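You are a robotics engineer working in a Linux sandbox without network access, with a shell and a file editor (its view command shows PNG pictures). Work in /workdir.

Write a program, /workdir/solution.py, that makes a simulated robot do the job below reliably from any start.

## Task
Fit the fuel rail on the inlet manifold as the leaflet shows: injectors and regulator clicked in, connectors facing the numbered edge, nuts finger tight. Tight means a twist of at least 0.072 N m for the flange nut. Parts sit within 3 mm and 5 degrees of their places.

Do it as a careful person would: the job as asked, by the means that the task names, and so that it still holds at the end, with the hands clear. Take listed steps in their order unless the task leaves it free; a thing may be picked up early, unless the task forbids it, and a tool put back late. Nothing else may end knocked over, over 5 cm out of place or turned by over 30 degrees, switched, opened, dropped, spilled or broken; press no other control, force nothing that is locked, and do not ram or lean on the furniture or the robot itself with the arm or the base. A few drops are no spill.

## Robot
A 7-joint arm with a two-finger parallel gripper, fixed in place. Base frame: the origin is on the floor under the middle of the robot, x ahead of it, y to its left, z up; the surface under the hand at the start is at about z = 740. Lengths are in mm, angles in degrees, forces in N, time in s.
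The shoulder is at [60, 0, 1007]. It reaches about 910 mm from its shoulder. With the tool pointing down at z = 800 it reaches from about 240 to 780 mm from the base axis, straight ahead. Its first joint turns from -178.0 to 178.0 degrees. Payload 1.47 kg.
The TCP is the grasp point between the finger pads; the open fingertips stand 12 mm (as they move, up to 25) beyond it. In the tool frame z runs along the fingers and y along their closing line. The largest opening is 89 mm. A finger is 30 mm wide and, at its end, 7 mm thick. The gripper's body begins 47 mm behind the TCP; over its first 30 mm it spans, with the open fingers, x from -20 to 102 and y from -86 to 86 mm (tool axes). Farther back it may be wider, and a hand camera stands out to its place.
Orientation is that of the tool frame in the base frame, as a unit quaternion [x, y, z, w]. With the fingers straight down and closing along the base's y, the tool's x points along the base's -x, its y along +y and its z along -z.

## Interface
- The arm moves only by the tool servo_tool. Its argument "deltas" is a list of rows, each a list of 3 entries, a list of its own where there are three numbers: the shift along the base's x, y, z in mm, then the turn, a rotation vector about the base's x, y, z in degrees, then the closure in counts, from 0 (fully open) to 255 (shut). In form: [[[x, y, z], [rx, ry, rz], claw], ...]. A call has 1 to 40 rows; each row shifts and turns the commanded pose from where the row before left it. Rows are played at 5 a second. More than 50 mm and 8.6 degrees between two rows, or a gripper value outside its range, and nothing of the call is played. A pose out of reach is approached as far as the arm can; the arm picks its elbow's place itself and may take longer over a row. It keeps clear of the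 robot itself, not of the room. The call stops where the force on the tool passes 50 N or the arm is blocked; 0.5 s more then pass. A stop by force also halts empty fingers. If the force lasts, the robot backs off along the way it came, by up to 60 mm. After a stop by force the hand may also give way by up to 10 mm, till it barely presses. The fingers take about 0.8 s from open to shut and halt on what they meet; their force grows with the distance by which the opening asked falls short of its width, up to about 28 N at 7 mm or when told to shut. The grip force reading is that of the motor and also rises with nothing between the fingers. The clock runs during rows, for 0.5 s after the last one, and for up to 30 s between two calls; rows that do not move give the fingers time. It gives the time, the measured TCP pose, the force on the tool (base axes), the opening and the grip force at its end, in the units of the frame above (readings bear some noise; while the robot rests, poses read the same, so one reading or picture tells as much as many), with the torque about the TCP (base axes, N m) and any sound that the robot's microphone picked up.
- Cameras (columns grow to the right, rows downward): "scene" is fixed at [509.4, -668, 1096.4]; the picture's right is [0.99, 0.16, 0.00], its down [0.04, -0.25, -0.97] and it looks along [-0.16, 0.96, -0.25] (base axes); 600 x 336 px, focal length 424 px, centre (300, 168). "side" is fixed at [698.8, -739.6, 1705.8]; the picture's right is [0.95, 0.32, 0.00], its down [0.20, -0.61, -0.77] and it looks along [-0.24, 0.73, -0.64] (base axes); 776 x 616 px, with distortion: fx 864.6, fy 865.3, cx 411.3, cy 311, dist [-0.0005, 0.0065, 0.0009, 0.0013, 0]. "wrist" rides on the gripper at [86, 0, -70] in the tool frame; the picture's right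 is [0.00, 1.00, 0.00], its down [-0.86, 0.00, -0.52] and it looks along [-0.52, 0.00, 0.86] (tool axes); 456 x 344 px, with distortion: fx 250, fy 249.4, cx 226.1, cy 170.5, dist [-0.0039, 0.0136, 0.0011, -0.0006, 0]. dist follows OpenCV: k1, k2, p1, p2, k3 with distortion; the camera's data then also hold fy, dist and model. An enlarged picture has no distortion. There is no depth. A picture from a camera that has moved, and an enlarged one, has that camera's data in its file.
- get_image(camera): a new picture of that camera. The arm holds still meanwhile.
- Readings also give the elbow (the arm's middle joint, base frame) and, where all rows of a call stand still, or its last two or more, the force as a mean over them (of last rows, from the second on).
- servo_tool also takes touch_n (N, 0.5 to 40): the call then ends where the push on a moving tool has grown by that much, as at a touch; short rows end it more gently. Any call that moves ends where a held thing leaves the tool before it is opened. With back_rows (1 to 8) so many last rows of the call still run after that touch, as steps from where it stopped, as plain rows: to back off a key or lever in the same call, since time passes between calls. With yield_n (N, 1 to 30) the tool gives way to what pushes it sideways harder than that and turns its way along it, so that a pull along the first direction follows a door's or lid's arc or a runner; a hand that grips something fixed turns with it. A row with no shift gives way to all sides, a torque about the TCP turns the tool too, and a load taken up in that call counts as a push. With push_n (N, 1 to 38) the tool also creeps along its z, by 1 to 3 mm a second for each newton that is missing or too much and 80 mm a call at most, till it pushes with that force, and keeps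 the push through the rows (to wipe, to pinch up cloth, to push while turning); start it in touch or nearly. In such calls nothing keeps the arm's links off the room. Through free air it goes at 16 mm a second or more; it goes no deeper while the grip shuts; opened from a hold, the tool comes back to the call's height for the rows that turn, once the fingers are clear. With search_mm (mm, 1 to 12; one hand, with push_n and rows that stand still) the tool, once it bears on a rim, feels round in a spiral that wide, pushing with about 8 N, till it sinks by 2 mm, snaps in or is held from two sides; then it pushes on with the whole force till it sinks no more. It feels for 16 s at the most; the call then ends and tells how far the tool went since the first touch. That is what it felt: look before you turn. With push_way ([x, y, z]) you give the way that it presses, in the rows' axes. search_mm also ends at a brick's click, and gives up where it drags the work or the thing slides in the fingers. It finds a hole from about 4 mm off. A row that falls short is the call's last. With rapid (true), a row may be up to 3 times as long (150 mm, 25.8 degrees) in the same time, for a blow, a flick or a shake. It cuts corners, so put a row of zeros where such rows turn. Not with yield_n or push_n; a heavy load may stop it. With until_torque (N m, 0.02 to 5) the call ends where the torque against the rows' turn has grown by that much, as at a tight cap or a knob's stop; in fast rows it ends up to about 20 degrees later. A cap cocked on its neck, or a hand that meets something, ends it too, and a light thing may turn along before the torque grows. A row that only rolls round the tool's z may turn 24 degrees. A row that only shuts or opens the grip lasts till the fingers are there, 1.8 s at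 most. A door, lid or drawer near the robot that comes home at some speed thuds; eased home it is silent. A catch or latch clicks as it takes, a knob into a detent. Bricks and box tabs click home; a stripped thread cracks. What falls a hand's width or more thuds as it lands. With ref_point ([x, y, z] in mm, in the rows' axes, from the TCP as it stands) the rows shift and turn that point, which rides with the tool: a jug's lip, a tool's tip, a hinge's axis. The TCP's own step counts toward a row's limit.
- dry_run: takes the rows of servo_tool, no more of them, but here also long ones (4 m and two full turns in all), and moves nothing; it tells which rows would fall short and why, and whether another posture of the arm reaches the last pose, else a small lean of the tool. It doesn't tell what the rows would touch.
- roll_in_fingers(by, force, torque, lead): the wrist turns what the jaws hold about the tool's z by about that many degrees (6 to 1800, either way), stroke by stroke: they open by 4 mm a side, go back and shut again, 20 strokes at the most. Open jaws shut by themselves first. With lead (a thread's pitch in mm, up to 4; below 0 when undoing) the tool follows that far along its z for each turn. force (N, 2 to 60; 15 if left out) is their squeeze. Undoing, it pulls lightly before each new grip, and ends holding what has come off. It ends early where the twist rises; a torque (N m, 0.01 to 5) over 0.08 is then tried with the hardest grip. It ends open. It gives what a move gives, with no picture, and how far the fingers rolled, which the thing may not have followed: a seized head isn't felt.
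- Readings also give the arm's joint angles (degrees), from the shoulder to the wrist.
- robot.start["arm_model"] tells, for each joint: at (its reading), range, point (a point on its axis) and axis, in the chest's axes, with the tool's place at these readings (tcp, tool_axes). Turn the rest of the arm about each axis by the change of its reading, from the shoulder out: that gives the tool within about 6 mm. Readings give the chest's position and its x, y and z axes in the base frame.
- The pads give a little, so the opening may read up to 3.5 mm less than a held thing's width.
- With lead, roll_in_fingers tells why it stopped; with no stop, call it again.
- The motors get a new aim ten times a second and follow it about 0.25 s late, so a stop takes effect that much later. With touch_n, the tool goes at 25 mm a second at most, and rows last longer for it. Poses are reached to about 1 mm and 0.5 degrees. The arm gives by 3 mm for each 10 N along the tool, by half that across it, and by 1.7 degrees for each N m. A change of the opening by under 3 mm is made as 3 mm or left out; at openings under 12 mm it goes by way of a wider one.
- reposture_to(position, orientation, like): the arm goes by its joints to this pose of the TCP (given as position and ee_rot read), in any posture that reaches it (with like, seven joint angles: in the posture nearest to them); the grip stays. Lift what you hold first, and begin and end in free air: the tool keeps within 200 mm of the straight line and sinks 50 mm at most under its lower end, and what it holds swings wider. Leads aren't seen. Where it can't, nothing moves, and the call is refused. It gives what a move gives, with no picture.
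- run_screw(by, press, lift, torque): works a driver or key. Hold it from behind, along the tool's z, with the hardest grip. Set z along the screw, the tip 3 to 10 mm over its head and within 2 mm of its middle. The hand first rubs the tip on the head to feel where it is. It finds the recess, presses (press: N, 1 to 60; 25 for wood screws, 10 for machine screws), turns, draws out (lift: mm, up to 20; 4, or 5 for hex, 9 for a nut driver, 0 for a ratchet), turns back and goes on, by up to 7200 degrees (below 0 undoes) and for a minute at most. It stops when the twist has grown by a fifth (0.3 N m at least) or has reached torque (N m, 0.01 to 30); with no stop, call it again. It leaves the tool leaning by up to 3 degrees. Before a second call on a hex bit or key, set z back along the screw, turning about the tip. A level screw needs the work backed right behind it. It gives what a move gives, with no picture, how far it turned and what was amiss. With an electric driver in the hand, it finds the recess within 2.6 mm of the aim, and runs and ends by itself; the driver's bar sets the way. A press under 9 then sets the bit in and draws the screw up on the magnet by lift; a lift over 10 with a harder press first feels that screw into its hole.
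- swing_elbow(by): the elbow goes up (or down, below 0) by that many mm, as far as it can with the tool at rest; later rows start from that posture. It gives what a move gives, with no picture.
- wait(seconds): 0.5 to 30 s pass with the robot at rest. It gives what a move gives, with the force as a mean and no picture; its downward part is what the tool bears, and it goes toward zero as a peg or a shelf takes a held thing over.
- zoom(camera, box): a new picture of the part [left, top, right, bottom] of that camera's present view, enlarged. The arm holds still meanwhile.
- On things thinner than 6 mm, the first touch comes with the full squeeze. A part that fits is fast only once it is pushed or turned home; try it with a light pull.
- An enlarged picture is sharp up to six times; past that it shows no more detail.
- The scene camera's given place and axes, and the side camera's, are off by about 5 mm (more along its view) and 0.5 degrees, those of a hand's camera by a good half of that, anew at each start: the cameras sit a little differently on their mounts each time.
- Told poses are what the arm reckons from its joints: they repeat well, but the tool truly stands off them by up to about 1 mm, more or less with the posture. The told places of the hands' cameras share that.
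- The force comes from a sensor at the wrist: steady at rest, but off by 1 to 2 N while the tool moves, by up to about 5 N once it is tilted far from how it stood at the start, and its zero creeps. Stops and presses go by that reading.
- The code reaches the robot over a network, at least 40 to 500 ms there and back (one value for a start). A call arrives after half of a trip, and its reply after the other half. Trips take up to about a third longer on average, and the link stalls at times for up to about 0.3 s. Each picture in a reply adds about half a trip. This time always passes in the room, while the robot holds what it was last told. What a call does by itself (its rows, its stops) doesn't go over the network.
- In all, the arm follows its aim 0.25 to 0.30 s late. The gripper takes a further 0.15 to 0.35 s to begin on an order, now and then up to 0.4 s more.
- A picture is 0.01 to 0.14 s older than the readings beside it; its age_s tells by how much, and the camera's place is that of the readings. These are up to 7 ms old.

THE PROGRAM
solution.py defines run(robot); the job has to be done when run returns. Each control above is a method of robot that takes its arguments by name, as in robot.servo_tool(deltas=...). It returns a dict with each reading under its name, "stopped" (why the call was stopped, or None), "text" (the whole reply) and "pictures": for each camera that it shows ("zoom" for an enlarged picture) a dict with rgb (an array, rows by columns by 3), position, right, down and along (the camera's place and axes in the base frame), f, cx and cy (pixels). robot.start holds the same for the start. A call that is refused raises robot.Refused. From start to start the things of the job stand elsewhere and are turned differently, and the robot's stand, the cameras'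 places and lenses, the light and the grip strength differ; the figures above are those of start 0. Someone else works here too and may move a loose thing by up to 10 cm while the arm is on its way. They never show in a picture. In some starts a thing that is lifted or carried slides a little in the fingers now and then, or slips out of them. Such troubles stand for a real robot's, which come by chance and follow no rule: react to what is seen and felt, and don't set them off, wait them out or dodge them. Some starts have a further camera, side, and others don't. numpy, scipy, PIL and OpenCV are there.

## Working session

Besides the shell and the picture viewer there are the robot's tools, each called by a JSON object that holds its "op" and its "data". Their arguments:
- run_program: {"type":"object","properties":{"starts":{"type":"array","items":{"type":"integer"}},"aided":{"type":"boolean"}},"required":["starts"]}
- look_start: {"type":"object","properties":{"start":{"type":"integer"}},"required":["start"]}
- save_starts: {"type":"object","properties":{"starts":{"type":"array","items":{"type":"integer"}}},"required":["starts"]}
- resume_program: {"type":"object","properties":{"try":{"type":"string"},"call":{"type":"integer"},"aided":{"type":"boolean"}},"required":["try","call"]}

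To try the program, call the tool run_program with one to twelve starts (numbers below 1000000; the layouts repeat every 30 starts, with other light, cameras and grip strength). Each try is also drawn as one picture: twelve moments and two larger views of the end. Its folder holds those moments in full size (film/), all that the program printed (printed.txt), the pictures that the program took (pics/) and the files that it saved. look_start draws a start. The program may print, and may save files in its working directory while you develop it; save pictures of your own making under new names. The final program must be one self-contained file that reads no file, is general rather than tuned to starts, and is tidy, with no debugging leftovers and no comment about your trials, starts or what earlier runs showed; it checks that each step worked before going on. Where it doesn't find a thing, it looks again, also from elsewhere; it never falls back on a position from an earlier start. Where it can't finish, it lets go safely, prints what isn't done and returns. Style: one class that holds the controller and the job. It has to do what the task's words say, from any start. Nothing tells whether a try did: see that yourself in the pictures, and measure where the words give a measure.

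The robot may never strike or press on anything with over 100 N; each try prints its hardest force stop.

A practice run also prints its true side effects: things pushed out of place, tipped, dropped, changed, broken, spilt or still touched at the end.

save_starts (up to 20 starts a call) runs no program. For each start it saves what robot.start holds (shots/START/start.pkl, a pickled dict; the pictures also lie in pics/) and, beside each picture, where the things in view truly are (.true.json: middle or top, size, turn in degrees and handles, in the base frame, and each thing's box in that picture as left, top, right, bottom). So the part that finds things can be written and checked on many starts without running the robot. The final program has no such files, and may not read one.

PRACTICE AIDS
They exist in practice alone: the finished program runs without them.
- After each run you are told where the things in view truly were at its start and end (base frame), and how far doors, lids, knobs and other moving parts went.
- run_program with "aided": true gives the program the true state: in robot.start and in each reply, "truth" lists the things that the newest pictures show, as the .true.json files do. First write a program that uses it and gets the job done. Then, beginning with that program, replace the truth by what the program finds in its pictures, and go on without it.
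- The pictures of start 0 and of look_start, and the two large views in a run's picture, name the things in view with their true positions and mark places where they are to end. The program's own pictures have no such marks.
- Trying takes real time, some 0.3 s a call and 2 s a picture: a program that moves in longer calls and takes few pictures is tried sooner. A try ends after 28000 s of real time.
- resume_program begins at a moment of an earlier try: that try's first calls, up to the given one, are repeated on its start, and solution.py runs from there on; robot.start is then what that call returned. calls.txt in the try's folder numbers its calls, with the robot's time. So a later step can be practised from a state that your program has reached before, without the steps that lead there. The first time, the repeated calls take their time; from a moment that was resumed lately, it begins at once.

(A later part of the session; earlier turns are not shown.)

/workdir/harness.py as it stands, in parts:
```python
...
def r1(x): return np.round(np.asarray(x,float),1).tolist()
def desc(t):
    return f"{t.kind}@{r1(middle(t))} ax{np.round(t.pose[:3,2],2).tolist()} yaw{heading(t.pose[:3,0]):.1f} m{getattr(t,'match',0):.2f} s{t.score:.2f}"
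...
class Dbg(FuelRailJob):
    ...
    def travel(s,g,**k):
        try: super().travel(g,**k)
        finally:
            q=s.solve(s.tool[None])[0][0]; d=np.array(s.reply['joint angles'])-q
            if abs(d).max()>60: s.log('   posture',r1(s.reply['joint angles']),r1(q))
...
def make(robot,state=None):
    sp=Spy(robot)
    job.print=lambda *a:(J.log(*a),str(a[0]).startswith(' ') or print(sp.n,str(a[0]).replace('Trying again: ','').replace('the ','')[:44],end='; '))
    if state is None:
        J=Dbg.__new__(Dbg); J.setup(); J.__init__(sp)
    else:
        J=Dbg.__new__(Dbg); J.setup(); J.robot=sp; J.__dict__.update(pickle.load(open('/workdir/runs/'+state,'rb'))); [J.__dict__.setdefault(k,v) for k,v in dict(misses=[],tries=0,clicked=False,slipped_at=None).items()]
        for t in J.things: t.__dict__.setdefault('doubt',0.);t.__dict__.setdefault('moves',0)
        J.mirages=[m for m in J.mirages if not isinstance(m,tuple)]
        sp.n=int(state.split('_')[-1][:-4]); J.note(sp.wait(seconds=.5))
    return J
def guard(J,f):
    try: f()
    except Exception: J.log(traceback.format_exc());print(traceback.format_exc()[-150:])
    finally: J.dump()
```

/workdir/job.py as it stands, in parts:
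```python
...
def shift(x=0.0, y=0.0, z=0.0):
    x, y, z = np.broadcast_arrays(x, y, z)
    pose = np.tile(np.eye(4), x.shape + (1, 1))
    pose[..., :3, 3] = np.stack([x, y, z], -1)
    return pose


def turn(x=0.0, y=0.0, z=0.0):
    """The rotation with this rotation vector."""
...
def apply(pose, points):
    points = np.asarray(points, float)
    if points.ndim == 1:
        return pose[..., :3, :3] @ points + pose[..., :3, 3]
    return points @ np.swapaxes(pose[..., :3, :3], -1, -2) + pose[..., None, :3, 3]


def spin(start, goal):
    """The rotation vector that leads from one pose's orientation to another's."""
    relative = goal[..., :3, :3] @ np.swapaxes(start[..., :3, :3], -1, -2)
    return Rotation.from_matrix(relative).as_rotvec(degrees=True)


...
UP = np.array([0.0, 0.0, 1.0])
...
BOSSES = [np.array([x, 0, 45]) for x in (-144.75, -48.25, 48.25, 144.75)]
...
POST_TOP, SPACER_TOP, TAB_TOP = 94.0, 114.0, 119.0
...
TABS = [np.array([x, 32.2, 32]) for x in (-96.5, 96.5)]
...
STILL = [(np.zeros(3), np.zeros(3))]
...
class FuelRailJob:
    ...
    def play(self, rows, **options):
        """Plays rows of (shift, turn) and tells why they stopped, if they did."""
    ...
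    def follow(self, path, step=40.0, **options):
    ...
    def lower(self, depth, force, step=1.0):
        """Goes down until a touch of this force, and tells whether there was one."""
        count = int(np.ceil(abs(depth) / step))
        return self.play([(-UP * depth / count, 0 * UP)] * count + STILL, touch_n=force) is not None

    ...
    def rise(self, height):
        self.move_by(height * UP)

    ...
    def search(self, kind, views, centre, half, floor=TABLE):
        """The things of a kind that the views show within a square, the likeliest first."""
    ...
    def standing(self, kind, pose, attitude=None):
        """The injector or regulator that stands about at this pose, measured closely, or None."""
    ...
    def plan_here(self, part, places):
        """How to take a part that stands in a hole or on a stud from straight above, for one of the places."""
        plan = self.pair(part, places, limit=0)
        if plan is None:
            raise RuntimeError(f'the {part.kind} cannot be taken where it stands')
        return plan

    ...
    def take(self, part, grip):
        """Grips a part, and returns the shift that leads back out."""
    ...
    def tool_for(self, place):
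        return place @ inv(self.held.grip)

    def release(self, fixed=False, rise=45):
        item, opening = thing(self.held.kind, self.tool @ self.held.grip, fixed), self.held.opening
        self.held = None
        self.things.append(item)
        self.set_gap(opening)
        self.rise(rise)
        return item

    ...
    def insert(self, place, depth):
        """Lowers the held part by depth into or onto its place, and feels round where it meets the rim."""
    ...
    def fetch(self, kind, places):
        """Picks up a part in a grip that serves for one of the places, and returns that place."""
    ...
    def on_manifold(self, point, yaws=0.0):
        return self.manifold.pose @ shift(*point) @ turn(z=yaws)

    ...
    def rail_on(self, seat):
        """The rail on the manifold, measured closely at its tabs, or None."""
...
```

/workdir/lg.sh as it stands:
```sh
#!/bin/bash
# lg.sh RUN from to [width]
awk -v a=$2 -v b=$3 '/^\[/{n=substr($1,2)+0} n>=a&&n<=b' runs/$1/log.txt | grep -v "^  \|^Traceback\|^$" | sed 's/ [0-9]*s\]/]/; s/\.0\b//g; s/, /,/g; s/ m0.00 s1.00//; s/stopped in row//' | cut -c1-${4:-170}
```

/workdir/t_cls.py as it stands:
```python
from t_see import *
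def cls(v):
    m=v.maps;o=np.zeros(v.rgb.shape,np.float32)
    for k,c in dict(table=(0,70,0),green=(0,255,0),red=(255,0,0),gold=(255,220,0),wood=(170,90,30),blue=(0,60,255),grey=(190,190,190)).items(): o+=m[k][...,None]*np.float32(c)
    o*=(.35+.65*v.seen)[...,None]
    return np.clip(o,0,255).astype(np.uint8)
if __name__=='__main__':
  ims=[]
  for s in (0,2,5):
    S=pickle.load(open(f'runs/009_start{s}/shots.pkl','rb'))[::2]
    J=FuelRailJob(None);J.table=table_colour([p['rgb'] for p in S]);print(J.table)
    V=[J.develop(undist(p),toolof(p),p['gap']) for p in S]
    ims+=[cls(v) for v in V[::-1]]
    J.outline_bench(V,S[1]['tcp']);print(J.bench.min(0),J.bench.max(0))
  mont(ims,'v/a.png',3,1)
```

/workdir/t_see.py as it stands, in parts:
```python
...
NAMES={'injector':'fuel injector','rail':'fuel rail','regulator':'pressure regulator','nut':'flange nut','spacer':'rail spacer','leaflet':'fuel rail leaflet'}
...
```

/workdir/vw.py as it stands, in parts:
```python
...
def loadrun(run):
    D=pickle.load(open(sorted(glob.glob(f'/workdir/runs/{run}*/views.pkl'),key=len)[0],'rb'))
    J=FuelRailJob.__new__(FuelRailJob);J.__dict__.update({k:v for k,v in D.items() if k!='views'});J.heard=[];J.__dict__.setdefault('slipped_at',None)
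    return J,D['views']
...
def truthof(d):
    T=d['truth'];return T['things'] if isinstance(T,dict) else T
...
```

```bash
cd /workdir; ./lg.sh 023_start70 215 330; echo ...; ./lg.sh 023_start70 523 800
```

```text
[219] take injector gap 21.7 w 21 cost 4.8 z [-0,-0,-1] err [0.1,0.2,0.7]
[222]   ins [ 0.1 -0.2  8.3] [ 0.2  0.1 -0.2] [-0.6,0.1,-0.2]
[223]   ins [-1.   0.1 -0.4] [ 0.  -0.1 -0.2] [-0.5,0.1,5.7]
[224]    !  snap [] [471.6,-197.5,818.5] F [-3.5,2,21.4] gap 21.3
[224]   press True [ 0.8 -0.1 -1.4] [-0.1 -0.2 -0.1] [-3.5,2,21.4] [0.06,0.05,-0.01]
[226]   pull True [0. 0. 0.] [-0.1,-0.1,-0.6]
[233] standing injector@[472.3,-197.1,806.2] ax[0,0,1] yaw-84.8 m0.00 s0.85 T[-1.7,-1.2,-0.2] y-85 t0
[233]   off [0.6 0.4 0. ] -5.1
[238] take injector gap 21.3 w 21 cost 11.8 z [-0,-0,-1] err [-0.2,-0.2,-0.4]
[240]   press False [-0.1 -0.2 -0.6] [ 0.1 -0.  -1.4] [-2.9,1.7,21.3] [0.04,0.01,0.08]
[242]   pull True [0. 0. 0.] [0,0.1,-0.1]
[249] standing injector@[471.9,-197.4,806.2] ax[0,0,1] yaw-84.9 m0.00 s0.86 T[-1.2,-0.9,-0.2] y-85 t0
[249]   off [0.2 0.1 0. ] -5.1
[254] take injector gap 21.3 w 21 cost 11.3 z [-0,-0,-1] err [0.4,-0.2,-0.6]
[256]   press False [-0.1  0.  -0.4] [-0.1 -0.3 -1.1] [-3.2,0.4,21.5] [-0.03,-0.05,0.04]
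[258]   pull True [0. 0. 0.] [-0.4,0.3,0.1]
[265] standing injector@[472.1,-197.1,806.2] ax[0,0,1] yaw-84.9 m0.00 s0.84 T[-1.4,-1.2,-0.2] y-85 t0
[265]   off [0.4 0.4 0. ] -5
[270] take injector gap 21.3 w 21 cost 11.2 z [-0,-0,-1] err [-0.9,-0.6,-0.6]
[272]   press False [-0.1  0.1 -0.4] [-0.1 -0.3 -1. ] [-2,1.5,19.3] [-0.01,-0.03,0.03]
[274]   pull True [0. 0. 0.] [-0.5,0.1,-0.1]
[281] standing injector@[471.9,-197.1,806.2] ax[0,0,1] yaw-85 m0.00 s0.84 T[-1.3,-1.2,-0.2] y-85 t0
[281]   off [0.2 0.3 0. ] -5
[286] take injector gap 21.3 w 21 cost 10.8 z [-0,-0,-1] err [-0.5,-0.4,0]
[288]   press False [ 0.1  0.  -1. ] [-0.2 -0.1 -1.1] [-3,0.7,21.3] [-0.02,0,0.06]
[290]   pull True [0. 0. 0.] [-0.7,0.2,0.1]
[297] standing injector@[472,-197.4,806.2] ax[0,0,1] yaw-84.9 m0.00 s0.85 T[-1.4,-0.9,-0.2] y-85 t0
[297]   off [0.3 0.1 0. ] -5
[302] take injector gap 21.3 w 21 cost 11.5 z [-0,-0,-1] err [0.4,0.1,-0.2]
[304]   press False [ 0.2 -0.2 -0.6] [ 0.1 -0.1 -0.9] [-1.7,1.3,19.6] [0.06,0.02,0.01]
[306]   pull True [0. 0. 0.] [-0.2,-0.1,-0.2]
[308] Trying again: the injector is not clicked in straight.
[329] survey inj2 reg2 rai1 reg2 inj5 nut1 nut1 spa3 spa1(11) spa330(30) spa198(33) spa221(34)
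[329] >> fit_injector [48.2,0,45]
...
[523] Trying again: the injector is not clicked in straight.
[542] survey inj2 reg2 rai1 reg2 inj7 spa2 nut4 spa223 spa1(17) nut440(34) nut568(34) spa395(38) nut116(42) spa45(42)
[542] >> fit_injector [48.2,0,45]
[544] find_ring None
[549] standing injector@[471.9,-197.5,806.2] ax[0,0,1] yaw-87.4 m0.00 s0.83 T[-1.2,-0.2,-0.2] y-88 t0
[554] standing injector@[471.8,-197.1,806.2] ax[0,0,1] yaw-87.2 m0.00 s0.83 T[-1.1,-0.5,-0.2] y-88 t0
[554]   off [0.1 0.  0. ] -2.7
[559] take injector gap 21.3 w 21 cost 8.4 z [-0,-0,-1] err [-0.3,-0.6,-0.5]
[561]   press False [-0.1  0.  -0.5] [ 0.3 -0.5 -1.3] [-3.1,0.3,21.6] [-0.05,0,0.1]
[563]   pull True [0. 0. 0.] [-0.5,0.1,-0.2]
[570] standing injector@[472.2,-197.3,806.2] ax[-0,0,1] yaw-87.8 m0.00 s0.85 T[-1.5,-0.4,-0.2] y-88 t0
[570]   off [ 0.5 -0.1  0. ] -2.2
[570] >> fit_injector [144.8,0,45]
[572] find_ring [0.2,0.2,0]
[582] examine True injector@[574.4,200.5,760.9] ax[0.87,0.4,-0.31] yaw-64 m0.66 s0.55 T[-4.3,-3,-9.2] y115 t118
[582]   plan 49.2 True
[588] take injector gap 21.3 w 21 cost 1.9 z [-0.08,-0.12,-0.99] err [-0.1,1.2,-0.2]
[593] put_down [0.6,-0.3,5]
[598] examine True injector@[608.4,291.2,766.5] ax[0.35,-0.81,-0.48] yaw9.2 m0.00 s0.82 T[-3.4,-2.6,-1.6] y24 t118
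[598]   plan 93 True
[604] take injector gap 66.9 w 67 cost 23.6 z [-0.19,0.44,-0.88] err [0.2,0.2,-0]
[609] put_down [-0,0.8,9.3]
[614] examine True injector@[406.6,364.3,750.5] ax[-1,0.03,0] yaw-91.8 m0.00 s0.92 T[-0.4,-0.6,-0.4] y-92 t90
[614]   plan 16.7 False
[619] take injector gap 37.6 w 37.4 cost 15.4 z [0.85,-0.02,-0.53] err [0.1,-0,-0.1]
[622]   ins [-0.2  0.  11.1] [-0.1 -0.   0.1] [-0.8,0.4,-0.3]
[623]   ins [ 0.9 -0.4  0.9] [ 0.1  0.3 -0. ] [-1.1,-0.5,6.1]
[630] standing injector@[483.3,237.3,782.9] ax[0,0,1] yaw24.8 m0.00 s0.87 T[-0.5,-1.4,0.1] y25 t0
[635] take injector gap 21.3 w 21 cost 4.5 z [-0,-0,-1] err [-0.6,0.1,-0]
[638]   ins [0.  0.1 9.3] [ 0.1 -0.1 -0.3] [-0.4,0.2,-0.7]
[639]   ins [-0.6  0.2 -0. ] [ 0.1  0.1 -0.2] [-0.7,0.1,5.5]
[640]    !  snap [] [471.8,-293.6,818.3] F [-3.1,1.7,22.3] gap 21.3
[640]   press True [ 0.1 -0.4 -1.2] [-0.2 -0.5 -0.1] [-3.1,1.7,22.3] [0.06,0.12,-0.02]
[642]   pull True [0. 0. 0.] [0,-0.6,-0.2]
[649] standing injector@[472.2,-293.1,806.2] ax[0,-0,1] yaw-90.4 m0.00 s0.86 T[-1.5,-1,-0.2] y-90 t0
[649]   off [0.2 0.4 0. ] 0.5
[649] >> fit_spacer [-96.5,32.2,133.5]
[654] spacer_on False
[656] find_ring [-0.2,-0.9,0]
[663] examine True spacer@[335.1,-506.2,750] ax[0,0,1] yaw0 T[-1.1,-0.8,0] y83 t0
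[663]   plan 3.7 False
[668] take spacer gap 18.8 w 19 cost 2.1 z [0,0,-1] err [0.7,0.1,0.4]
[671]   ins [ 0.2  0.4 36.3] [-0.1 -0.3  0.1] [-0.1,0,-0.1]
[672]   ins [-0.1  0.2  2.5] [-0.  -0.3  0.1] [-0.1,-0.2,0.2]
[680] spacer_on True
[680] >> fit_spacer [96.5,32.2,133.5]
[685] spacer_on False
[687] find_ring [-0.4,0.2,0]
[692] examine True nut@[741.9,-336.5,745] ax[0,0,1] yaw0 T[-0.9,-0.5,0] y-28 t0
[697] examine True spacer@[523.5,-383.4,750] ax[0,0,1] yaw0 T[-0.5,-0.6,0] y-35 t0
[697]   plan 20.8 False
[702] take spacer gap 18.8 w 19 cost 19.5 z [0,0,-1] err [-0.3,-0.3,-0.1]
[705]   ins [ 0.3 -0.5 -1.5] [-0.3  0.2  0.3] [-0.4,0.1,0.6]
[712] spacer_on True
[712] >> fit_rail
[717] examine True rail@[373,-165.1,761.9] ax[0,0,1] yaw112.7 m0.75 s0.83 T[-1.2,1.3,0.1] y113 t0
[717]   plan 8.9 False
[722] take rail gap 23.2 w 22 cost 7.7 z [0,-0,-1] err [1,-0.4,-1.1]
[725]   ins [ 0.3 -0.7  5.6] [-0.2 -0.   0. ] [-0.6,0.3,-2]
[726]   ins [ 0.2 -0.3  5.5] [-0.2 -0.  -0.1] [-0.8,-0.2,3.2]
[727]   ins [-1.9 -1.   5.3] [ 2.  -1.9  0.1] [7.8,-7.2,-0.8]
[728]   ins [-1.4 -1.1  5.2] [ 1.9 -1.1  0.1] [0.7,-0.4,1]
[728] Trying again: the rail did not go into its place.
[735] put_down [0.3,-0,8.8]
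[752] survey inj2 reg2 rai1 reg2 nut2 nut1 spa274(34) spa512(34) spa75(34)
[752] >> fit_rail
[762]   rail 0 [[0,0,8],[0,0,8]]
[768] examine True rail@[341.1,-413.9,762] ax[0,0,1] yaw83 m0.78 s0.80 T[-0.1,0.9,0] y83 t0
[768]   plan 4.2 False
[774] take rail gap 22.8 w 22 cost 3 z [0,-0,-1] err [-0,0.1,-0.2]
[777]   ins [ 0.1 -0.3  5.8] [-0.2 -0.  -0.2] [-0.4,0.1,-2.3]
[778]   ins [-0.2 -0.3  5.7] [ 0.   0.  -0.2] [-0.3,0.2,2.9]
[779]   ins [-1.2  0.7  5.7] [-2.3 -0.9  0.1] [3.8,-9.7,-0.2]
[780]   ins [-0.4  0.9  5.4] [-2.4 -0.   0.1] [-1.2,-0.7,3.2]
[780] Trying again: the rail did not go into its place.
[783]    posture [-92.7,-45,123.1,100.2,43.2,59.7,21.2] [41.3,28.8,0,102.8,0,48.6,47.9]
[786] put_down [0.5,0.2,10.9]
```

```bash
cd /workdir; cat t_slip.py | head -30; cat vw.py; ./lg.sh 023_start70 786 850; ./lg.sh 023_start70 416 525 | grep -v "pull\|take"
```

```text
import re,sys,glob,numpy as np
for f in sorted(sum([glob.glob(f'runs/{r}*/log.txt') for r in sys.argv[1:]],[])):
    L=open(f).read().split('\n');o=[];first=None;n=0;kind=''
    for i,l in enumerate(L):
        m=re.match(r'\[(\d+) .*in_hand T\[(.*)\] y(\S+) t(\S+) vs y(\S+) t(\S+) #(\d+)',l)
        if not m: continue
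        e=np.array(eval(m[2]));dy=float(m[3])-float(m[5]);dt=float(m[4])-float(m[6])
        if '] take' in L[i+1]: n+=1;kind=L[i+1].split()[3][:3]+L[i+1].split()[7];first=e;continue
        if np.linalg.norm(e)>2.6 or abs(dt)>4: o.append(f'{m[1]}:{kind} {e.tolist()} dt{dt:.0f} #{m[7]}')
    print(f[5:-8],n,'takes',sum('slipped' in l for l in L),'drops',o)
import sys,glob
from t_see import *
from t_cls import cls
def loadrun(run):
    D=pickle.load(open(sorted(glob.glob(f'/workdir/runs/{run}*/views.pkl'),key=len)[0],'rb'))
    J=FuelRailJob.__new__(FuelRailJob);J.__dict__.update({k:v for k,v in D.items() if k!='views'});J.heard=[];J.__dict__.setdefault('slipped_at',None)
    return J,D['views']
def view(J,d):
    v=J.develop(d['pic'],d['tool'],d['gap']);return v
def truthof(d):
    T=d['truth'];return T['things'] if isinstance(T,dict) else T
if __name__=='__main__':
    J,V=loadrun(sys.argv[1]);idx=eval(sys.argv[2]);mode=sys.argv[5] if len(sys.argv)>5 else 'o';ims=[]
    print(len(V),[(i,V[i]['n']) for i in idx])
    for i in idx:
        v=view(J,V[i]);j=i%len(V)
        th=pickle.loads(V[j+1]['things']) if j+1<len(V) else J.things
        if 'f' in mode: th=J.things
        if 'o' in mode or 'f' in mode: ims.append(draw(v,[t for t in th if t.kind!='manifold' or 'm' in mode]))
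        if 'r' in mode: ims.append(np.clip(255*(v.rgb/255.)**.75,0,255).astype(np.uint8))
        if 'c' in mode: ims.append(cls(v))
    mont(ims,'v/a.png',int(sys.argv[3]),float(sys.argv[4]))
[786] put_down [0.5,0.2,10.9]
[804] survey inj3 reg2 rai2 reg2 nut2 nut3(3) spa266(28) spa276(35) nut312(35) spa267(35)
[804] >> fit_rail
[814]   rail 0 [[0,0,8],[0,0,8]]
[819] examine True rail@[505.5,374.6,761.8] ax[0,0,1] yaw172.7 m0.78 s0.83 T[-1.5,-0.6,0.2] y173 t0
[819]   plan 2.6 False
[824] take rail gap 23.2 w 22 cost 1.4 z [0,0,-1] err [-0.3,0.1,-0.7]
[827]   ins [-0.4 -0.2 -0.6] [-0.1  0.1 -0.1] [-0.3,0.2,-2.5]
[828]   press False [ 0.5 -0.2  0. ] [ 0.1 -0.2  0. ] [-3.3,0.6,11.4] [-0.01,0.09,0.07]
[843]   rail 0.89 [[-0.2,0.1,-0.9],[-0.1,0.1,-1]]
[843] >> fit_nut [-96.5,32.2,133.5]
[848]   nut 1 0.14 [0.4 3.5 5.5]
[850] find_ring [0.1,-0.6,0]
[416] Trying again: the injector is not clicked in straight.
[436] survey inj2 reg2 rai1 reg2 inj8 spa2 spa2 nut2 nut3 spa267(33) spa272(34) nut661(34) spa293(34)
[436] >> fit_injector [48.2,0,45]
[438] find_ring None
[443] standing injector@[471.7,-197.4,806.2] ax[0,0,1] yaw-86.9 m0.00 s0.82 T[-1.1,-0.2,-0.2] y-87 t0
[448] standing injector@[471.7,-197.4,806.2] ax[0,0,1] yaw-86.8 m0.00 s0.82 T[-1.1,-0.2,-0.2] y-87 t0
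[448]   off [ 0.1 -0.3  0. ] -3.2
[454]    !  2: the torque grew by the amount asked; the c None [] [471.2,-197.6,822.7] F [-0.1,0.6,0.4] gap 21.3
[455]   press False [ 0.   0.  -0.1] [-0.1 -0.2  0.2] [-3,1.1,21.8] [0.04,0.01,-0.19]
[464] standing injector@[472,-197.2,806.2] ax[0,0,1] yaw-86.8 m0.00 s0.85 T[-1.4,-0.4,-0.2] y-87 t0
[464]   off [ 0.4 -0.1  0. ] -3.2
[471]   press False [ 0.   0.  -0.3] [-0.2 -0.5 -0.8] [-2.2,2.9,21.7] [0.01,0.06,0.07]
[480] standing injector@[471.8,-197,806.2] ax[0,0,1] yaw-86.7 m0.00 s0.85 T[-1.2,-0.5,-0.2] y-87 t0
[480]   off [0.2 0.1 0. ] -3.2
[487]   press False [-0.1  0.  -0.3] [-0.1 -0.3 -0.3] [-2.6,1,21.7] [0.1,0.1,-0.04]
[496] standing injector@[472,-197.5,806.2] ax[0,0,1] yaw-87 m0.00 s0.85 T[-1.3,-0.1,-0.2] y-87 t0
[496]   off [ 0.3 -0.4  0. ] -3
[502]    !  pop [] [471.7,-197.8,823] F [-0.2,0.5,-0.2] gap 21.3
[503]    !  snap [] [471.7,-197.7,822.9] F [-2.9,0.5,21.3] gap 21.3
[503]   press True [ 0.   0.1 -0.1] [-0.3 -0.5 -0. ] [-2.9,0.5,21.3] [0.05,0.05,0.03]
[512] standing injector@[472,-197.2,806.2] ax[0,0,1] yaw-87.3 m0.00 s0.84 T[-1.4,-0.4,-0.2] y-88 t0
[512]   off [ 0.4 -0.1  0. ] -2.6
[519]   press False [-0.2 -0.1 -0.6] [-0.1 -0.6 -0.3] [-2.9,0.8,20.1] [0.07,-0.01,-0.01]
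[523] Trying again: the injector is not clicked in straight.
```

```bash
cd /workdir; for f in runs/02[0-3]_*/log.txt; do awk -v f=$f '/take rail/{on=1; printf "%s ", substr(f,6,12); next} on&&/ ins /{s=$0; sub(/.*ins /,"",s); sub(/\].*/,"]",s); printf "%s ", s} on&&/press|Trying|put_down/{on=0; print ""}' $f; done | tr -s ' '; ./lg.sh 023_start70 205 219; cat > t_slip2.py <<'EOF'
import sys,glob,re
from vw import *
for f in sorted(sum([glob.glob(f'runs/{r}*/log.txt') for r in sys.argv[1:]],[])):
    L=open(f).read().split('\n');S=[(i,l) for i,l in enumerate(L) if 'slipped' in l and 'Trying' in l]
    if not S: continue
    try: J,V=loadrun(f.split('/')[1])
    except Exception as e: continue
    C=dict(getattr(J,'calls',[]))
    for i,l in S:
        n=int(l[1:].split()[0]);kind=l.split()[-2]
        if n not in C: continue
        r=C[n];z=Rotation.from_quat(r['ee_rot']).as_matrix()[:,2];p=np.array(r['position'])
        before=[t for d in V if d['n']<n and d['truth'] for t in truthof(d)]
        after=[t for d in V if n<d['n']<n+26 and d['truth'] for t in truthof(d) if t['name']==NAMES[kind]]
        new=[t for t in after if all(norm(np.array(t['centre'])-b['centre'])>3 for b in before)]
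        g=[x for x in L[:i] if '] take' in x][-1]
        print(f[5:-8],n,kind,'w',g.split(' w ')[1].split()[0],'gap',r['finger_gap'],'h',round(p[2]-740),'z',np.round(z,1),'->',new and (np.round(np.array(new[-1]['centre'])-p)[:2],new[-1]['centre'][2],new[-1]['tilt']))
EOF
python3 t_slip2.py 018 019 020 021 022 023
```

```text
020_start0/l 
020_start12/ 
020_start3/l 
020_start7/l 
021_start0/l 
021_start0/l [ 0.3 0.5 -0.2] 
021_start12/ 
021_start3/l 
021_start7/l 
021_start7/l [ 0.1 0.1 -0.1] 
022_start60/ [ 0.3 -0.1 -0.1] 
022_start62/ [-0.3 0.1 -0.2] 
022_start63/ [-0. 0.1 18.6] [ 0.2 -1.5 0.6] 
022_start64/ [ 0.1 0.4 -0.2] 
022_start65/ [ 0.7 0.2 18. ] [-0.1 0.2 -0.2] 
022_start66/ [ 0.7 -0.7 -0.2] 
022_start67/ [-1.1 -0.1 -0.7] 
022_start69/ [ 0.4 0.9 19.8] [ 1. -0.5 -0.2] 
022_start71/ [-0.4 0.1 -0.2] 
023_start61/ [-0.4 -0.3 6.2] [-0.6 -0.4 0.2] 
023_start64/ [0.1 0.1 4.3] [ 0.1 -0.2 -0.4] 
023_start68/ [ 0.1 0.1 -0.6] 
023_start70/ [ 0.3 -0.7 5.6] [ 0.2 -0.3 5.5] [-1.9 -1. 5.3] [-1.4 -1.1 5.2] 
023_start70/ [ 0.1 -0.3 5.8] [-0.2 -0.3 5.7] [-1.2 0.7 5.7] [-0.4 0.9 5.4] 
023_start70/ [-0.4 -0.2 -0.6] 
023_start71/ [0.3 0.1 6. ] [-0. -0.2 -0.4] 
023_start72/ [ 0.7 -0.7 0.1] 
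023_start73/ [ 0.5 -0.2 17.7] [-0.1 -0.7 2.2] 
023_start74/ [ 0.2 -0.3 0.3] 
023_start75/ [-0.1 -0.3 -0.2] 
023_start76/ [0.3 0.3 5.9] [ 0.3 0.2 -0.5] 
023_start77/ [ 0.4 -0.3 6.4] [ 0.5 -0.4 0.1] 
023_start78/ [-0.4 -0.1 -0.3] 
[206]   ins [-0.2  0.4 10.9] [-0.  -0.1 -0.1] [-0.1,0.8,-1.1]
[207]   ins [1.1 0.4 0.8] [0.2 0.8 0. ] [-0.6,0.8,6.1]
[214] standing injector@[484.8,179.2,782.9] ax[0,0,1] yaw16.1 m0.00 s0.88 T[0.1,-0.9,0.1] y17 t0
[219] take injector gap 21.7 w 21 cost 4.8 z [-0,-0,-1] err [0.1,0.2,0.7]
018_start1 305 injector w 67 gap 37.3 h 64 z [ 0.  0. -1.] -> (array([  8., -27.]), 750.0, 90)
018_start1 391 injector w 37.4 gap 6.9 h 68 z [-0.1  0.1 -1. ] -> (array([18., -3.]), 754.0, 62)
018_start2 681 spacer w 19 gap 0.0 h 148 z [ 0. -0. -1.] -> (array([-56., -60.]), 750.0, 180)
018_start2 740 rail w 22 gap 0.0 h 195 z [ 0. -0. -1.] -> []
018_start5 954 regulator w 42 gap 0.0 h 101 z [-0.3  0.6 -0.7] -> (array([32., 70.]), 762.0, 77)
021_start7 261 injector w 37.4 gap 0.0 h 180 z [ 0. -0. -1.] -> (array([173.,  14.]), 754.0, 62)
021_start7 1462 nut w 13.8 gap 0.0 h 165 z [ 0. -0. -1.] -> (array([ -8., -47.]), 745.0, 0)
021_start7 1766 regulator w 42 gap 30.0 h 85 z [-0.1  0.2 -1. ] -> (array([-99.,  74.]), 762.0, 77)
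022_start60 50 injector w 37.4 gap 0.0 h 69 z [-0.3  0.7 -0.6] -> (array([11., 34.]), 750.0, 90)
022_start60 294 injector w 37.4 gap 0.0 h 69 z [ 0.5 -0.6 -0.6] -> (array([ -3., -23.]), 750.0, 90)
022_start60 347 injector w 21 gap 13.6 h 92 z [ 0.  0. -1.] -> (array([ 60., -27.]), 759.0, 118)
022_start60 679 nut w 13.8 gap 0.0 h 142 z [ 0.  0. -1.] -> (array([ 22., -46.]), 745.0, 0)
022_start60 767 nut w 13.8 gap 0.0 h 175 z [-0.  0. -1.] -> (array([-39.,  26.]), 745.0, 0)
022_start60 921 regulator w 42 gap 23.9 h 95 z [-0.1  0.7 -0.7] -> (array([-6.,  9.]), 760.0, 105)
022_start60 959 regulator w 42 gap 0.0 h 98 z [-0.   0.8 -0.7] -> (array([-47.,  48.]), 761.0, 77)
022_start63 373 spacer w 19 gap 0.0 h 69 z [-0. -0. -1.] -> []
022_start63 604 regulator w 42 gap 30.4 h 90 z [ 0. -0. -1.] -> (array([-132.,  -46.]), 764.0, 49)
022_start63 648 regulator w 42 gap 40.6 h 59 z [-0.1 -0.2 -1. ] -> (array([-132.,  -57.]), 763.0, 50)
022_start68 276 spacer w 19 gap 0.0 h 145 z [ 0.  0. -1.] -> (array([1., 0.]), 750.0, 0)
023_start68 95 injector w 37.4 gap 25.6 h 72 z [ 0.5  0.5 -0.7] -> (array([18., -3.]), 754.0, 62)
023_start68 629 spacer w 19 gap 0.0 h 178 z [-0.  0. -1.] -> (array([-135.,  -42.]), 749.0, 90)
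023_start68 779 nut w 13.8 gap 0.0 h 166 z [ 0. -0. -1.] -> (array([ 33., -34.]), 745.0, 0)
023_start68 817 nut w 13.8 gap 0.0 h 70 z [ 0.  0. -1.] -> []
023_start70 100 injector w 37.4 gap 0.0 h 74 z [ 0.1  0.8 -0.6] -> (array([  1., -41.]), 759.0, 118)
023_start72 164 injector w 37.4 gap 34.0 h 83 z [-0.6 -0.4 -0.7] -> (array([-129.,  193.]), 750.0, 90)
023_start75 330 spacer w 19 gap 0.0 h 177 z [-0.  0. -1.] -> (array([-141.,   -6.]), 749.0, 90)
023_start75 526 regulator w 42 gap 31.3 h 77 z [ 0.2  0.4 -0.9] -> (array([ 540., -217.]), 22.0, 77)
023_start78 259 spacer w 19 gap 0.0 h 186 z [ 0. -0. -1.] -> (array([  2., -59.]), 750.0, 0)
```

```bash
cd /workdir; ls runs/023_start70/*.pkl | tr '\n' ' '; cat > solution.py <<'EOF'
import sys; sys.path.insert(0,'/workdir')
from harness import *
def run(robot):
    J=make(robot,'023_start70/state_329.pkl')
    def go():
        seat=J.on_manifold(BOSSES[2]-12.6*UP)
        part=J.standing('injector',seat);print(desc(part))
        J.take(part,J.plan_here(part,seat[None]).grip);J.held.firm=False;t0=J.tool.copy()
        for i in range(12):
            J.play([(UP*.5,0*UP)]*2+STILL*2);print('p',r1((J.tool-t0)[:3,3]),J.reply['contact_force'][2],J.reply.get('heard'))
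            if 'pop' in str(J.reply.get('heard')): break
        J.play(STILL*3);print(J.reply['contact_force'],J.reply.get('heard'))
        J.lower(15,3);print(r1((J.tool-t0)[:3,3]),J.reply.get('heard'));J.release(fixed=True)
        part=J.standing('injector',seat);print(desc(part))
    guard(J,go)
EOF
sed -i "s/print(sp.n,str(a\[0\])/print(sp.n,str(a[0])/" harness.py
```

```text
runs/023_start70/state_120.pkl runs/023_start70/state_169.pkl runs/023_start70/state_329.pkl runs/023_start70/state_33.pkl runs/023_start70/state_436.pkl runs/023_start70/state_542.pkl runs/023_start70/state_570.pkl runs/023_start70/state_649.pkl runs/023_start70/state_680.pkl runs/023_start70/state_712.pkl runs/023_start70/state_752.pkl runs/023_start70/state_79.pkl runs/023_start70/state_804.pkl runs/023_start70/state_843.pkl runs/023_start70/state_890.pkl runs/023_start70/state_949.pkl runs/023_start70/views.pkl 
```

{"op": "resume_program", "data": {"try": "023_start70", "call": 329, "aided": true}}

```text
start 70: the program ran to its end; ended at 756 s after 27 calls; force stops 0; side effects: none; picture: runs/024_start70/film.png
truly, at the start (base frame, mm): fuel rail middle [357.0, -170.0, 762.0], turned 113.0 degrees; rail spacer middle [334.0, -507.0, 750.0], turned 83.0 degrees; rail spacer middle [523.0, -384.0, 750.0], turned -35.0 degrees; fuel injector middle [391.0, 291.0, 750.0], turned -148.0 degrees; fuel injector middle [331.0, 181.0, 750.0], turned 177.0 degrees; fuel injector middle [478.0, 132.0, 750.0], turned 58.0 degrees; fuel injector middle [580.0, 214.0, 750.0], turned -18.0 degrees; pressure regulator middle [707.0, -297.0, 761.0], turned -10.0 degrees; flange nut middle [392.0, -461.0, 745.0], turned 164.0 degrees; flange nut middle [741.0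, -337.0, 745.0], turned -28.0 degrees; injector block middle [448.0, 206.0, 751.0], turned -88.0 degrees
truly, at the end (base frame, mm): fuel rail middle [357.0, -170.0, 762.0], turned 113.0 degrees; rail spacer middle [334.0, -507.0, 750.0], turned 83.0 degrees; rail spacer middle [523.0, -384.0, 750.0], turned -35.0 degrees; fuel injector middle [463.0, -6.0, 806.0], turned -89.0 degrees; fuel injector middle [463.0, -102.0, 806.0], turned -90.0 degrees; fuel injector middle [463.0, -198.0, 807.0], turned -87.0 degrees; fuel injector middle [572.0, 199.0, 759.0], turned 115.0 degrees; pressure regulator middle [707.0, -297.0, 761.0], turned -10.0 degrees; flange nut middle [392.0, -461.0, 745.0], turned 164.0 degrees; flange nut middle [741.0, -337.0, 745.0], turned -28.0 degrees; fuel rail leaflet middle [766.0, -34.0, 873.0], turned -84.0 degrees; injector block middle [449.0, 206.0, 751.0], turned -88.0 degrees; regulator block middle [550.0, -480.0, 751.0], turned -90.0 degrees
injector@[471.7, -197.5, 806.2] ax[0.0, 0.0, 1.0] yaw-84.6 m0.00 s0.82
p [0.0, 0.0, 0.0] -2.6 None
p [0.0, 0.0, 0.0] -6.1 None
p [0.0, 0.0, 0.0] -9.3 None
p [0.0, 0.0, 0.0] -12.4 None
p [0.0, 0.0, 0.0] -15.4 None
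p [2.5, -1.2, 11.9] 2.5 pop
[-2.4, 1.1, 2.2] None
[3.3, -1.5, 12.8] None
injector@[471.5, -197.6, 806.2] ax[0.0, 0.0, 1.0] yaw-86.6 m0.00 s0.83
real 21 calls 356 pics 4 cpu 3
```

```bash
cd /workdir; cat > solution.py <<'EOF'
import sys; sys.path.insert(0,'/workdir')
from harness import *
def run(robot):
    J=make(robot,'023_start70/state_712.pkl')
    def go():
        seat=J.on_manifold([0,0,SPACER_TOP-26]);J.fetch('rail',seat[None]);goal=J.tool_for(seat)
        def st(t): print(t,r1((J.tool-goal)[:3,3]),r1(spin(goal,J.tool)),J.reply['contact_force'],J.reply['moment'])
        J.travel(shift(z=33.5)@goal);J.follow([shift(z=-6)@goal],step=2.5,touch_n=3);st('touch')
        J.play(STILL*14,push_n=6,push_way=[0,0,-1],yield_n=1.5);st('y6')
        J.play(STILL*14,push_n=15,push_way=[0,0,-1],yield_n=1.5);st('y15')
        J.lower(-12,5);st('ease')
        J.release(fixed=True);r=J.rail_on(seat);print(np.round(apply(r.pose,TABS)-apply(seat,TABS),1).tolist())
    guard(J,go)
EOF
```

```text
(no output)
```

{"op": "resume_program", "data": {"try": "023_start70", "call": 712, "aided": true}}

```text
start 70: the program ran to its end; ended at 1537 s after 29 calls; force stops 0; side effects: none; picture: runs/025_start70/film.png
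truly, at the start (base frame, mm): fuel rail middle [357.0, -170.0, 762.0], turned 113.0 degrees; rail spacer middle [334.0, -507.0, 750.0], turned 83.0 degrees; rail spacer middle [523.0, -384.0, 750.0], turned -35.0 degrees; fuel injector middle [391.0, 291.0, 750.0], turned -148.0 degrees; fuel injector middle [331.0, 181.0, 750.0], turned 177.0 degrees; fuel injector middle [478.0, 132.0, 750.0], turned 58.0 degrees; fuel injector middle [580.0, 214.0, 750.0], turned -18.0 degrees; pressure regulator middle [707.0, -297.0, 761.0], turned -10.0 degrees; flange nut middle [392.0, -461.0, 745.0], turned 164.0 degrees; flange nut middle [741.0, -337.0, 745.0], turned -28.0 degrees; injector block middle [448.0, 206.0, 751.0], turned -88.0 degrees
truly, at the end (base frame, mm): fuel rail middle [486.0, -136.0, 850.0], turned -90.0 degrees; rail spacer middle [502.0, -54.0, 843.0], turned 149.0 degrees; rail spacer middle [523.0, -384.0, 750.0], turned -35.0 degrees; fuel injector middle [463.0, -6.0, 806.0], turned -89.0 degrees; fuel injector middle [463.0, -102.0, 806.0], turned -90.0 degrees; fuel injector middle [463.0, -198.0, 806.0], turned -88.0 degrees; fuel injector middle [438.0, 206.0, 772.0], turned -104.0 degrees; pressure regulator middle [707.0, -297.0, 761.0], turned -10.0 degrees; flange nut middle [392.0, -461.0, 745.0], turned 164.0 degrees; flange nut middle [741.0, -337.0, 745.0], turned -28.0 degrees; regulator block middle [550.0, -480.0, 751.0], turned -90.0 degrees; fuel rail leaflet middle [766.0, -34.0, 873.0], turned -84.0 degrees
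touch [0.2, -0.4, -0.1] [-0.0, 0.2, 0.1] [-0.6, 0.5, -2.5] [-0.06, -0.07, 0.01]
y6 [0.3, -0.6, -0.3] [-0.2, -0.2, 0.1] [0.3, -0.1, 3.2] [-0.02, -0.05, 0.02]
y15 [0.4, -0.7, -0.3] [-0.2, -0.1, 0.1] [-0.5, 0.1, 11.5] [-0.06, -0.03, 0.05]
ease [-0.7, -0.3, -0.4] [-0.2, -0.0, 0.0] [2.4, -0.7, -1.4] [-0.11, -0.13, -0.05]
[[-0.2, 0.2, -0.3], [-0.1, 0.2, -0.0]]
real 41 calls 741 pics 6 cpu 5
```

```bash
cd /workdir; grep -h ">> fit_rail" runs/023_start77/log.txt; N=$(grep -h ">> fit_rail" runs/023_start77/log.txt | head -1 | sed 's/\[//; s/ .*//'); cat > solution.py <<EOF
import sys; sys.path.insert(0,'/workdir')
from harness import *
def run(robot):
    J=make(robot,'023_start77/state_$N.pkl')
    def go():
        seat=J.on_manifold([0,0,SPACER_TOP-26]);J.fetch('rail',seat[None])
        def st(t): print(t,r1((J.tool-goal)[:3,3]),round(spin(goal,J.tool)[2],1),r1(J.reply['contact_force']),end=' | ')
        for dx,dy,yaw in ((0,0,0),(1,0,0),(-1,0,0),(0,1,0),(0,-1,0),(0,0,.45),(0,0,-.45),(1.6,0,0),(0,-1.6,0),(0,1.6,0),(-1,1,.3),(1,1,-.3)):
            goal=J.tool_for(seat@shift(dx,dy)@turn(z=yaw));print('\n',dx,dy,yaw,end=' ')
            J.travel(shift(z=33.5)@goal);J.follow([shift(z=-6)@goal],step=2.5,touch_n=3);print('t',round((J.tool-goal)[2,3],1),end=' ')
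            if (J.tool-goal)[2,3]>2:
                J.play(STILL*14,push_n=6,push_way=[0,0,-1],yield_n=1.5);st('y6')
            if (J.tool-goal)[2,3]>2:
                k=np.arange(37);off=apply(turn(z=k*40),(1,0,0))*(1.3*np.sin(k*np.pi/36)**.5)[:,None];yaw=.6*np.sin(k*np.pi/6)
                J.play([(m,a*UP) for m,a in zip(np.diff(np.nan_to_num(off),axis=0),np.diff(yaw))]+STILL*4,push_n=9,push_way=[0,0,-1]);st('jig')
            J.rise(35)
    guard(J,go)
EOF
echo $N
```

```text
[298 658s] >> fit_rail
298
```

{"op": "resume_program", "data": {"try": "023_start77", "call": 298, "aided": true}}

```text
start 77: the program ran to its end; ended at 784 s after 58 calls; force stops 0; side effects: rail is still touched; picture: runs/026_start77/film.png
truly, at the start (base frame, mm): fuel rail middle [315.0, -144.0, 762.0], turned 78.0 degrees; rail spacer middle [300.0, -398.0, 750.0], turned -39.0 degrees; rail spacer middle [420.0, -234.0, 750.0], turned 154.0 degrees; fuel injector middle [400.0, 315.0, 750.0], turned -115.0 degrees; fuel injector middle [552.0, 362.0, 750.0], turned 44.0 degrees; fuel injector middle [563.0, 261.0, 750.0], turned 170.0 degrees; fuel injector middle [319.0, 203.0, 750.0], turned 119.0 degrees; pressure regulator middle [446.0, -392.0, 761.0], turned 88.0 degrees; flange nut middle [628.0, -380.0, 745.0], turned 80.0 degrees; flange nut middle [605.0, -323.0, 745.0], turned -142.0 degrees; injector block middle [476.0, 243.0, 751.0], turned -91.0 degrees
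truly, at the end (base frame, mm): fuel rail middle [486.0, -86.0, 883.0], turned -90.0 degrees; rail spacer middle [502.0, -4.0, 843.0], turned 22.0 degrees; rail spacer middle [503.0, -196.0, 843.0], turned 128.0 degrees; fuel injector middle [463.0, -52.0, 806.0], turned -88.0 degrees; fuel injector middle [463.0, 44.0, 806.0], turned -90.0 degrees; fuel injector middle [463.0, -244.0, 806.0], turned -88.0 degrees; fuel injector middle [463.0, -148.0, 806.0], turned -90.0 degrees; pressure regulator middle [446.0, -392.0, 761.0], turned 88.0 degrees; flange nut middle [628.0, -380.0, 745.0], turned 80.0 degrees; flange nut middle [605.0, -323.0, 745.0], turned -142.0 degrees; fuel rail leaflet middle [774.0, -79.0, 873.0], turned -101.0 degrees; regulator block middle [501.0, -431.0, 751.0], turned -112.0 degrees; injector block middle [477.0, 245.0, 751.0], turned -92.0 degrees

 0 0 0 t 6.8 y6 [0.0, -0.3, -0.1] 0.0 [-0.7, 0.5, 2.7] | 
 1 0 0 t 0.2 
 -1 0 0 t 18.3 y6 [0.3, -1.1, -0.2] 0.0 [0.0, -0.6, 3.1] | 
 0 1 0 t 17.7 y6 [-0.5, -0.3, -0.1] 0.0 [-3.9, 1.4, 5.3] | 
 0 -1 0 t 2.2 y6 [1.0, -0.2, 0.2] 0.0 [-0.5, -0.9, 2.6] | 
 0 0 0.45 t 0.0 
 0 0 -0.45 t 17.7 y6 [0.2, -0.5, -0.1] 0.3 [-1.4, -0.6, 2.9] | 
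 1.6 0 0 t 19.1 y6 [0.2, 0.5, 0.1] -0.1 [2.1, 2.0, 1.1] | 
 0 -1.6 0 t 16.7 y6 [1.0, -0.5, -0.1] 0.0 [-0.6, 0.5, 2.8] | 
 0 1.6 0 t 18.7 y6 [-1.1, -0.4, 0.1] 0.0 [-2.6, 1.1, 2.5] | 
 -1 1 0.3 t 20.2 y6 [-0.9, -1.3, 0.0] -0.1 [-2.9, -0.1, 3.9] | 
 1 1 -0.3 t 18.6 y6 [-0.6, 0.3, 0.0] 0.2 [-1.5, 0.1, 2.9] | real 104 calls 356 pics 2 cpu 4
```

```bash
cd /workdir; ./lg.sh 023_start68 205 575 150 | grep -v "find_ring\|>> fit"
```

```text
[207] standing injector@[571.8,-248.4,806.1] ax[0,-0,1] yaw-95.3 m0.00 s0.84 T[-1.2,0.7,-0.1] y-96 t0
[207]   off [0.7 0.1 0. ] 5.3
[212] take injector gap 21.1 w 21 cost 2.5 z [-0,0,-1] err [0.2,0.3,-1.3]
[213]    !  pop [] [571.7,-248.4,818.2] F [-0.1,1.4,0.6] gap 21.1
[214]    !  snap [] [571.7,-248.2,818.1] F [-2.1,1.5,21.3] gap 21.1
[214]   press True [ 0.   0.2 -0.1] [-0.3 -0.5 -0. ] [-2.1,1.5,21.3] [0.03,0.19,0.02]
[216]   pull True [0. 0. 0.] [0.1,0.8,0.6]
[223] standing injector@[571.7,-248.2,806.1] ax[0,-0,1] yaw-89.9 m0.00 s0.84 T[-1.1,0.2,-0.1] y-90 t0
[223]   off [0.7 0.3 0. ] -0.1
[232] examine True injector@[498.9,-26.3,750.5] ax[-0.06,-1,-0] yaw-3.7 m0.76 s0.90 T[-0.4,0.8,0.4] y-3 t90
[232]   plan 35.7 False
[237] take injector gap 14 w 12 cost 35.7 z [0.15,0.76,-0.64] err [0.4,0,0.1]
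[240]   ins [-0.2  0.1  2. ] [ 0.3 -0.1 -0.2] [0.3,1.2,1]
[247] standing None T[-1,-0.8,0.1] y0 t5
[247] Trying again: the injector does not stand in its block.
[267] survey inj1 reg2 rai2 reg1 inj7(40) spa1 nut2 nut1 spa3(6) spa188(24) spa185(27) spa180(27)
[276] standing None T[-1.4,-3,0.1] y0 t5
[280] examine False injector@[529.3,103.6,760.2] ax[-0.04,-0.86,0.51] yaw-0.9 m0.34 s0.16 T[-6.6,1.4,29.4] y0 t5
[285] examine False injector@[529.3,103.6,760.2] ax[-0.04,-0.86,0.51] yaw-0.9 m0.34 s0.16 T[-6.6,1.4,29.4] y0 t5
[285] Trying again: no injector can be taken.
[306] survey inj0 reg1 rai1 reg0 spa4 nut2 nut3 spa2 nut469(26) spa182(29) nut318(30) spa479(31)
[316] standing None T[-1.3,-2.7,0.1] y0 t5
[316] Trying again: no injector can be taken.
[336] survey inj0 reg1 rai2 reg2 inj354(40) spa6 nut2 spa0 nut2 spa180(20) spa263(24) nut411(26) nut175(34) spa130(34)
[346] standing None T[-1,-2.4,0.1] y0 t5
[352] examine False injector@[346.1,407.8,750.5] ax[0.95,-0.31,0] yaw-108.1 m0.27 s0.23 T[176.9,-306.8,24.9] y0 t5
[352] Trying again: no injector can be taken.
[372] survey inj1 reg2 rai1 reg2 inj6(40) spa4 spa2 nut1 nut2 nut411(23) spa248(26) spa41(30) spa132(32) spa154(33) spa180(34)
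[382] standing None T[-1.7,-2.5,0] y0 t5
[386] examine False injector@[523.1,94.7,750.6] ax[-0.01,1,0.01] yaw0.7 m0.40 s0.15 T[-0.5,6.4,24.8] y0 t5
[391] examine False injector@[523.1,94.7,750.6] ax[-0.01,1,0.01] yaw0.7 m0.40 s0.15 T[-0.5,6.4,24.8] y0 t5
[391] Trying again: no injector can be taken.
[411] survey inj1 reg1 rai2 reg1 inj21(40) spa4 nut2 nut2 spa2 nut469(22) spa116(30) spa128(33) spa190(34) spa201(34) spa130(35) spa138(36)
[421] standing None T[-1,-3.5,0.1] y0 t5
[425] examine False injector@[526.5,125.7,750.7] ax[-0.92,-0.39,0.06] yaw110.1 m0.35 s0.23 T[-5.6,-20.5,26.3] y0 t5
[430] examine False injector@[526.5,125.7,750.7] ax[-0.92,-0.39,0.06] yaw110.1 m0.35 s0.23 T[-5.6,-20.5,26.3] y0 t5
[430] Trying again: no injector can be taken.
[450] survey inj1 reg2 rai2 reg1 inj6(65) spa3 nut2 nut1 spa3(3) spa186(24) spa186(25) spa242(27) spa179(29) spa116(32) spa459(32) spa132(34) spa308(3
[460] standing None T[-1.2,-3,0.1] y0 t5
[464] examine True injector@[520.5,98.2,781.3] ax[0.19,0.82,0.55] yaw174.7 m0.37 s0.37 T[3.5,-1.6,7.9] y0 t5
[464]   plan 70.6 True
[472] Trying again: the fingers missed the injector.
[492] survey inj1 reg2 rai2 reg1 inj18(65) spa3 nut1 spa3 nut1(2) spa185(25) spa243(27) spa180(31) spa131(32) spa188(34) spa459(35) spa301(36) spa136(
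[501] standing None T[7.3,-1.2,0.1] y-2 t0
[505] examine False injector@[516.1,90.5,750.5] ax[0.46,0.89,-0.04] yaw-28.9 m0.33 s0.18 T[6.2,17.2,26] y-2 t0
[510] examine False injector@[516.1,90.5,750.5] ax[0.46,0.89,-0.04] yaw-28.9 m0.33 s0.18 T[6.2,17.2,26] y-2 t0
[510] Trying again: no injector can be taken.
[531] survey inj1 reg1 rai1 reg0 spa4 nut3 nut3 spa0(1) spa484(25) nut470(26) spa182(30) nut318(31) spa131(34) spa462(34) spa191(35) spa117(38) spa452
[540] standing injector@[526.9,113.8,782.9] ax[-0,-0,1] yaw-2.8 m0.00 s0.83 T[-0.5,-0.1,0.1] y-2 t0
[545] standing injector@[526.9,113.8,782.9] ax[-0,-0,1] yaw-1.7 m0.00 s0.84 T[-0.7,-0.1,0.1] y-2 t0
[550] take injector gap 21.6 w 21 cost 4.4 z [0,0,-1] err [0.3,-0.5,-0.1]
[553]   ins [-0.3  0.1  8.2] [ 0.3  0.  -0.1] [-0.4,0.5,1.4]
[554]   ins [-0.6  0.   0.2] [ 0.3 -0.1 -0.1] [-1.4,1.5,6.3]
[555]    !  snap [] [570,-343.6,818.1] F [-2.1,2.5,20.1] gap 21.1
[555]   press True [-0.2  0.9 -1.6] [-0.3 -0.7  0.1] [-2.1,2.5,20.1] [0.12,0.22,0]
[557]   pull True [0. 0. 0.] [0.4,0.3,0.4]
[566] standing injector@[571.3,-344.5,806.1] ax[0,-0,1] yaw-90.5 m0.00 s0.83 T[-0.7,0.4,-0.1] y-90 t0
[566]   off [0.1 0.  0. ] 0.5
[571] spacer_on False
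```

```bash
cd /workdir; cat > /tmp/s.py <<'EOF'
import glob,re,numpy as np
E=[];S=[]
for f in sorted(glob.glob('runs/02[23]_*/log.txt')):
    L=open(f).read().split('\n')
    for i,l in enumerate(L):
        if '  off ' in l and 'injector' in L[i-1]:
            j=max(k for k in range(i) if '] take' in L[k] or '>> fit' in L[k])
            if any(' ins ' in x for x in L[j:i]):
                e=float(l.split()[-1]);E.append(e)
                if abs(e)>2: print(f[5:-8],l.split()[0],e,L[j-1].split('yaw')[1],L[j][20:],[x.split('ins')[1][:45] for x in L[j:i] if ' ins ' in x])
        m=re.search(r'standing (\S+).* s(\d\.\d+) T.* t(\d+)',l)
        if m: S.append((m[1][:3],int(m[3]),float(m[2])))
E=np.array(E);print(len(E),np.round(E.mean(),2),np.round(np.percentile(abs(E),[50,80,90,95]),1))
import collections
print(collections.Counter((k,t) for k,t,s in S));print([(k,t,s) for k,t,s in S if t>0 or s<.78])
EOF
python3 /tmp/s.py; grep -h "standing None" runs/02[23]_*/log.txt | awk '{print $NF}' | sort | uniq -c
```

```text
022_start60 [180 -5.2 74.2 m0.00 s0.86 T[0.4, -1.1, 0.1] y75 t0 ctor gap 21.6 w 21 cost 3.7 z [0.0, -0.0, -1.0] err [-0.1, 0.2, 0.1] [' [ 0.4 -0.3  9. ] [ 0.  -0.1 -0.2] [0.5, 0.1,', ' [1.  0.3 0.4] [-0.2  0.2 -0.2] [0.0, -1.3, 5']
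022_start68 [144 -2.3 15.8 m0.00 s0.88 T[-0.3, 0.5, 0.1] y17 t0 ctor gap 21.6 w 21 cost 4.3 z [-0.0, -0.0, -1.0] err [0.0, 0.2, 0.6] [' [ 0.2 -0.1  9. ] [0.2 0.2 0.1] [-0.2, 0.6, 0', ' [-0.5  0.2  0.1] [ 0.1 -0.   0.1] [-0.6, 0.5']
023_start68 [207 5.3 70.6 m0.00 s0.87 T[0.3, 0.3, 0.1] y71 t0 ctor gap 21.1 w 21 cost 5.4 z [0.0, -0.0, -1.0] err [0.7, 0.1, -0.4] [' [-0.  -0.5  9.7] [-0.1 -0.1 -0. ] [-0.5, 1.2', ' [-0.6  0.2  0.5] [-0.   0.2 -0. ] [0.0, 0.7,']
023_start70 [233 -5.1 16.1 m0.00 s0.88 T[0.1, -0.9, 0.1] y17 t0 ctor gap 21.7 w 21 cost 4.8 z [-0.0, -0.0, -1.0] err [0.1, 0.2, 0.7] [' [ 0.1 -0.2  8.3] [ 0.2  0.1 -0.2] [-0.6, 0.1', ' [-1.   0.1 -0.4] [ 0.  -0.1 -0.2] [-0.5, 0.1']
023_start78 [130 -2.1 28.4 m0.00 s0.82 T[0.2, 0.2, 0.1] y30 t0 ctor gap 21.2 w 21 cost 4.4 z [-0.0, -0.0, -1.0] err [0.6, 0.3, 0.0] [' [-0.8 -0.3  9.4] [-0.  -0.2 -0.1] [0.1, -0.9', ' [ 0.4 -0.3  0.3] [-0.5  0.2 -0.2] [-0.4, -1.']
94 -0.49 [0.6 1.1 1.6 2. ]
Counter({('inj', 0): 212, ('reg', 0): 75, ('reg', 163): 1})
[('reg', 163, 0.7), ('reg', 0, 0.77), ('inj', 0, 0.76)]
      4 t0
      7 t5
      1 t95
```

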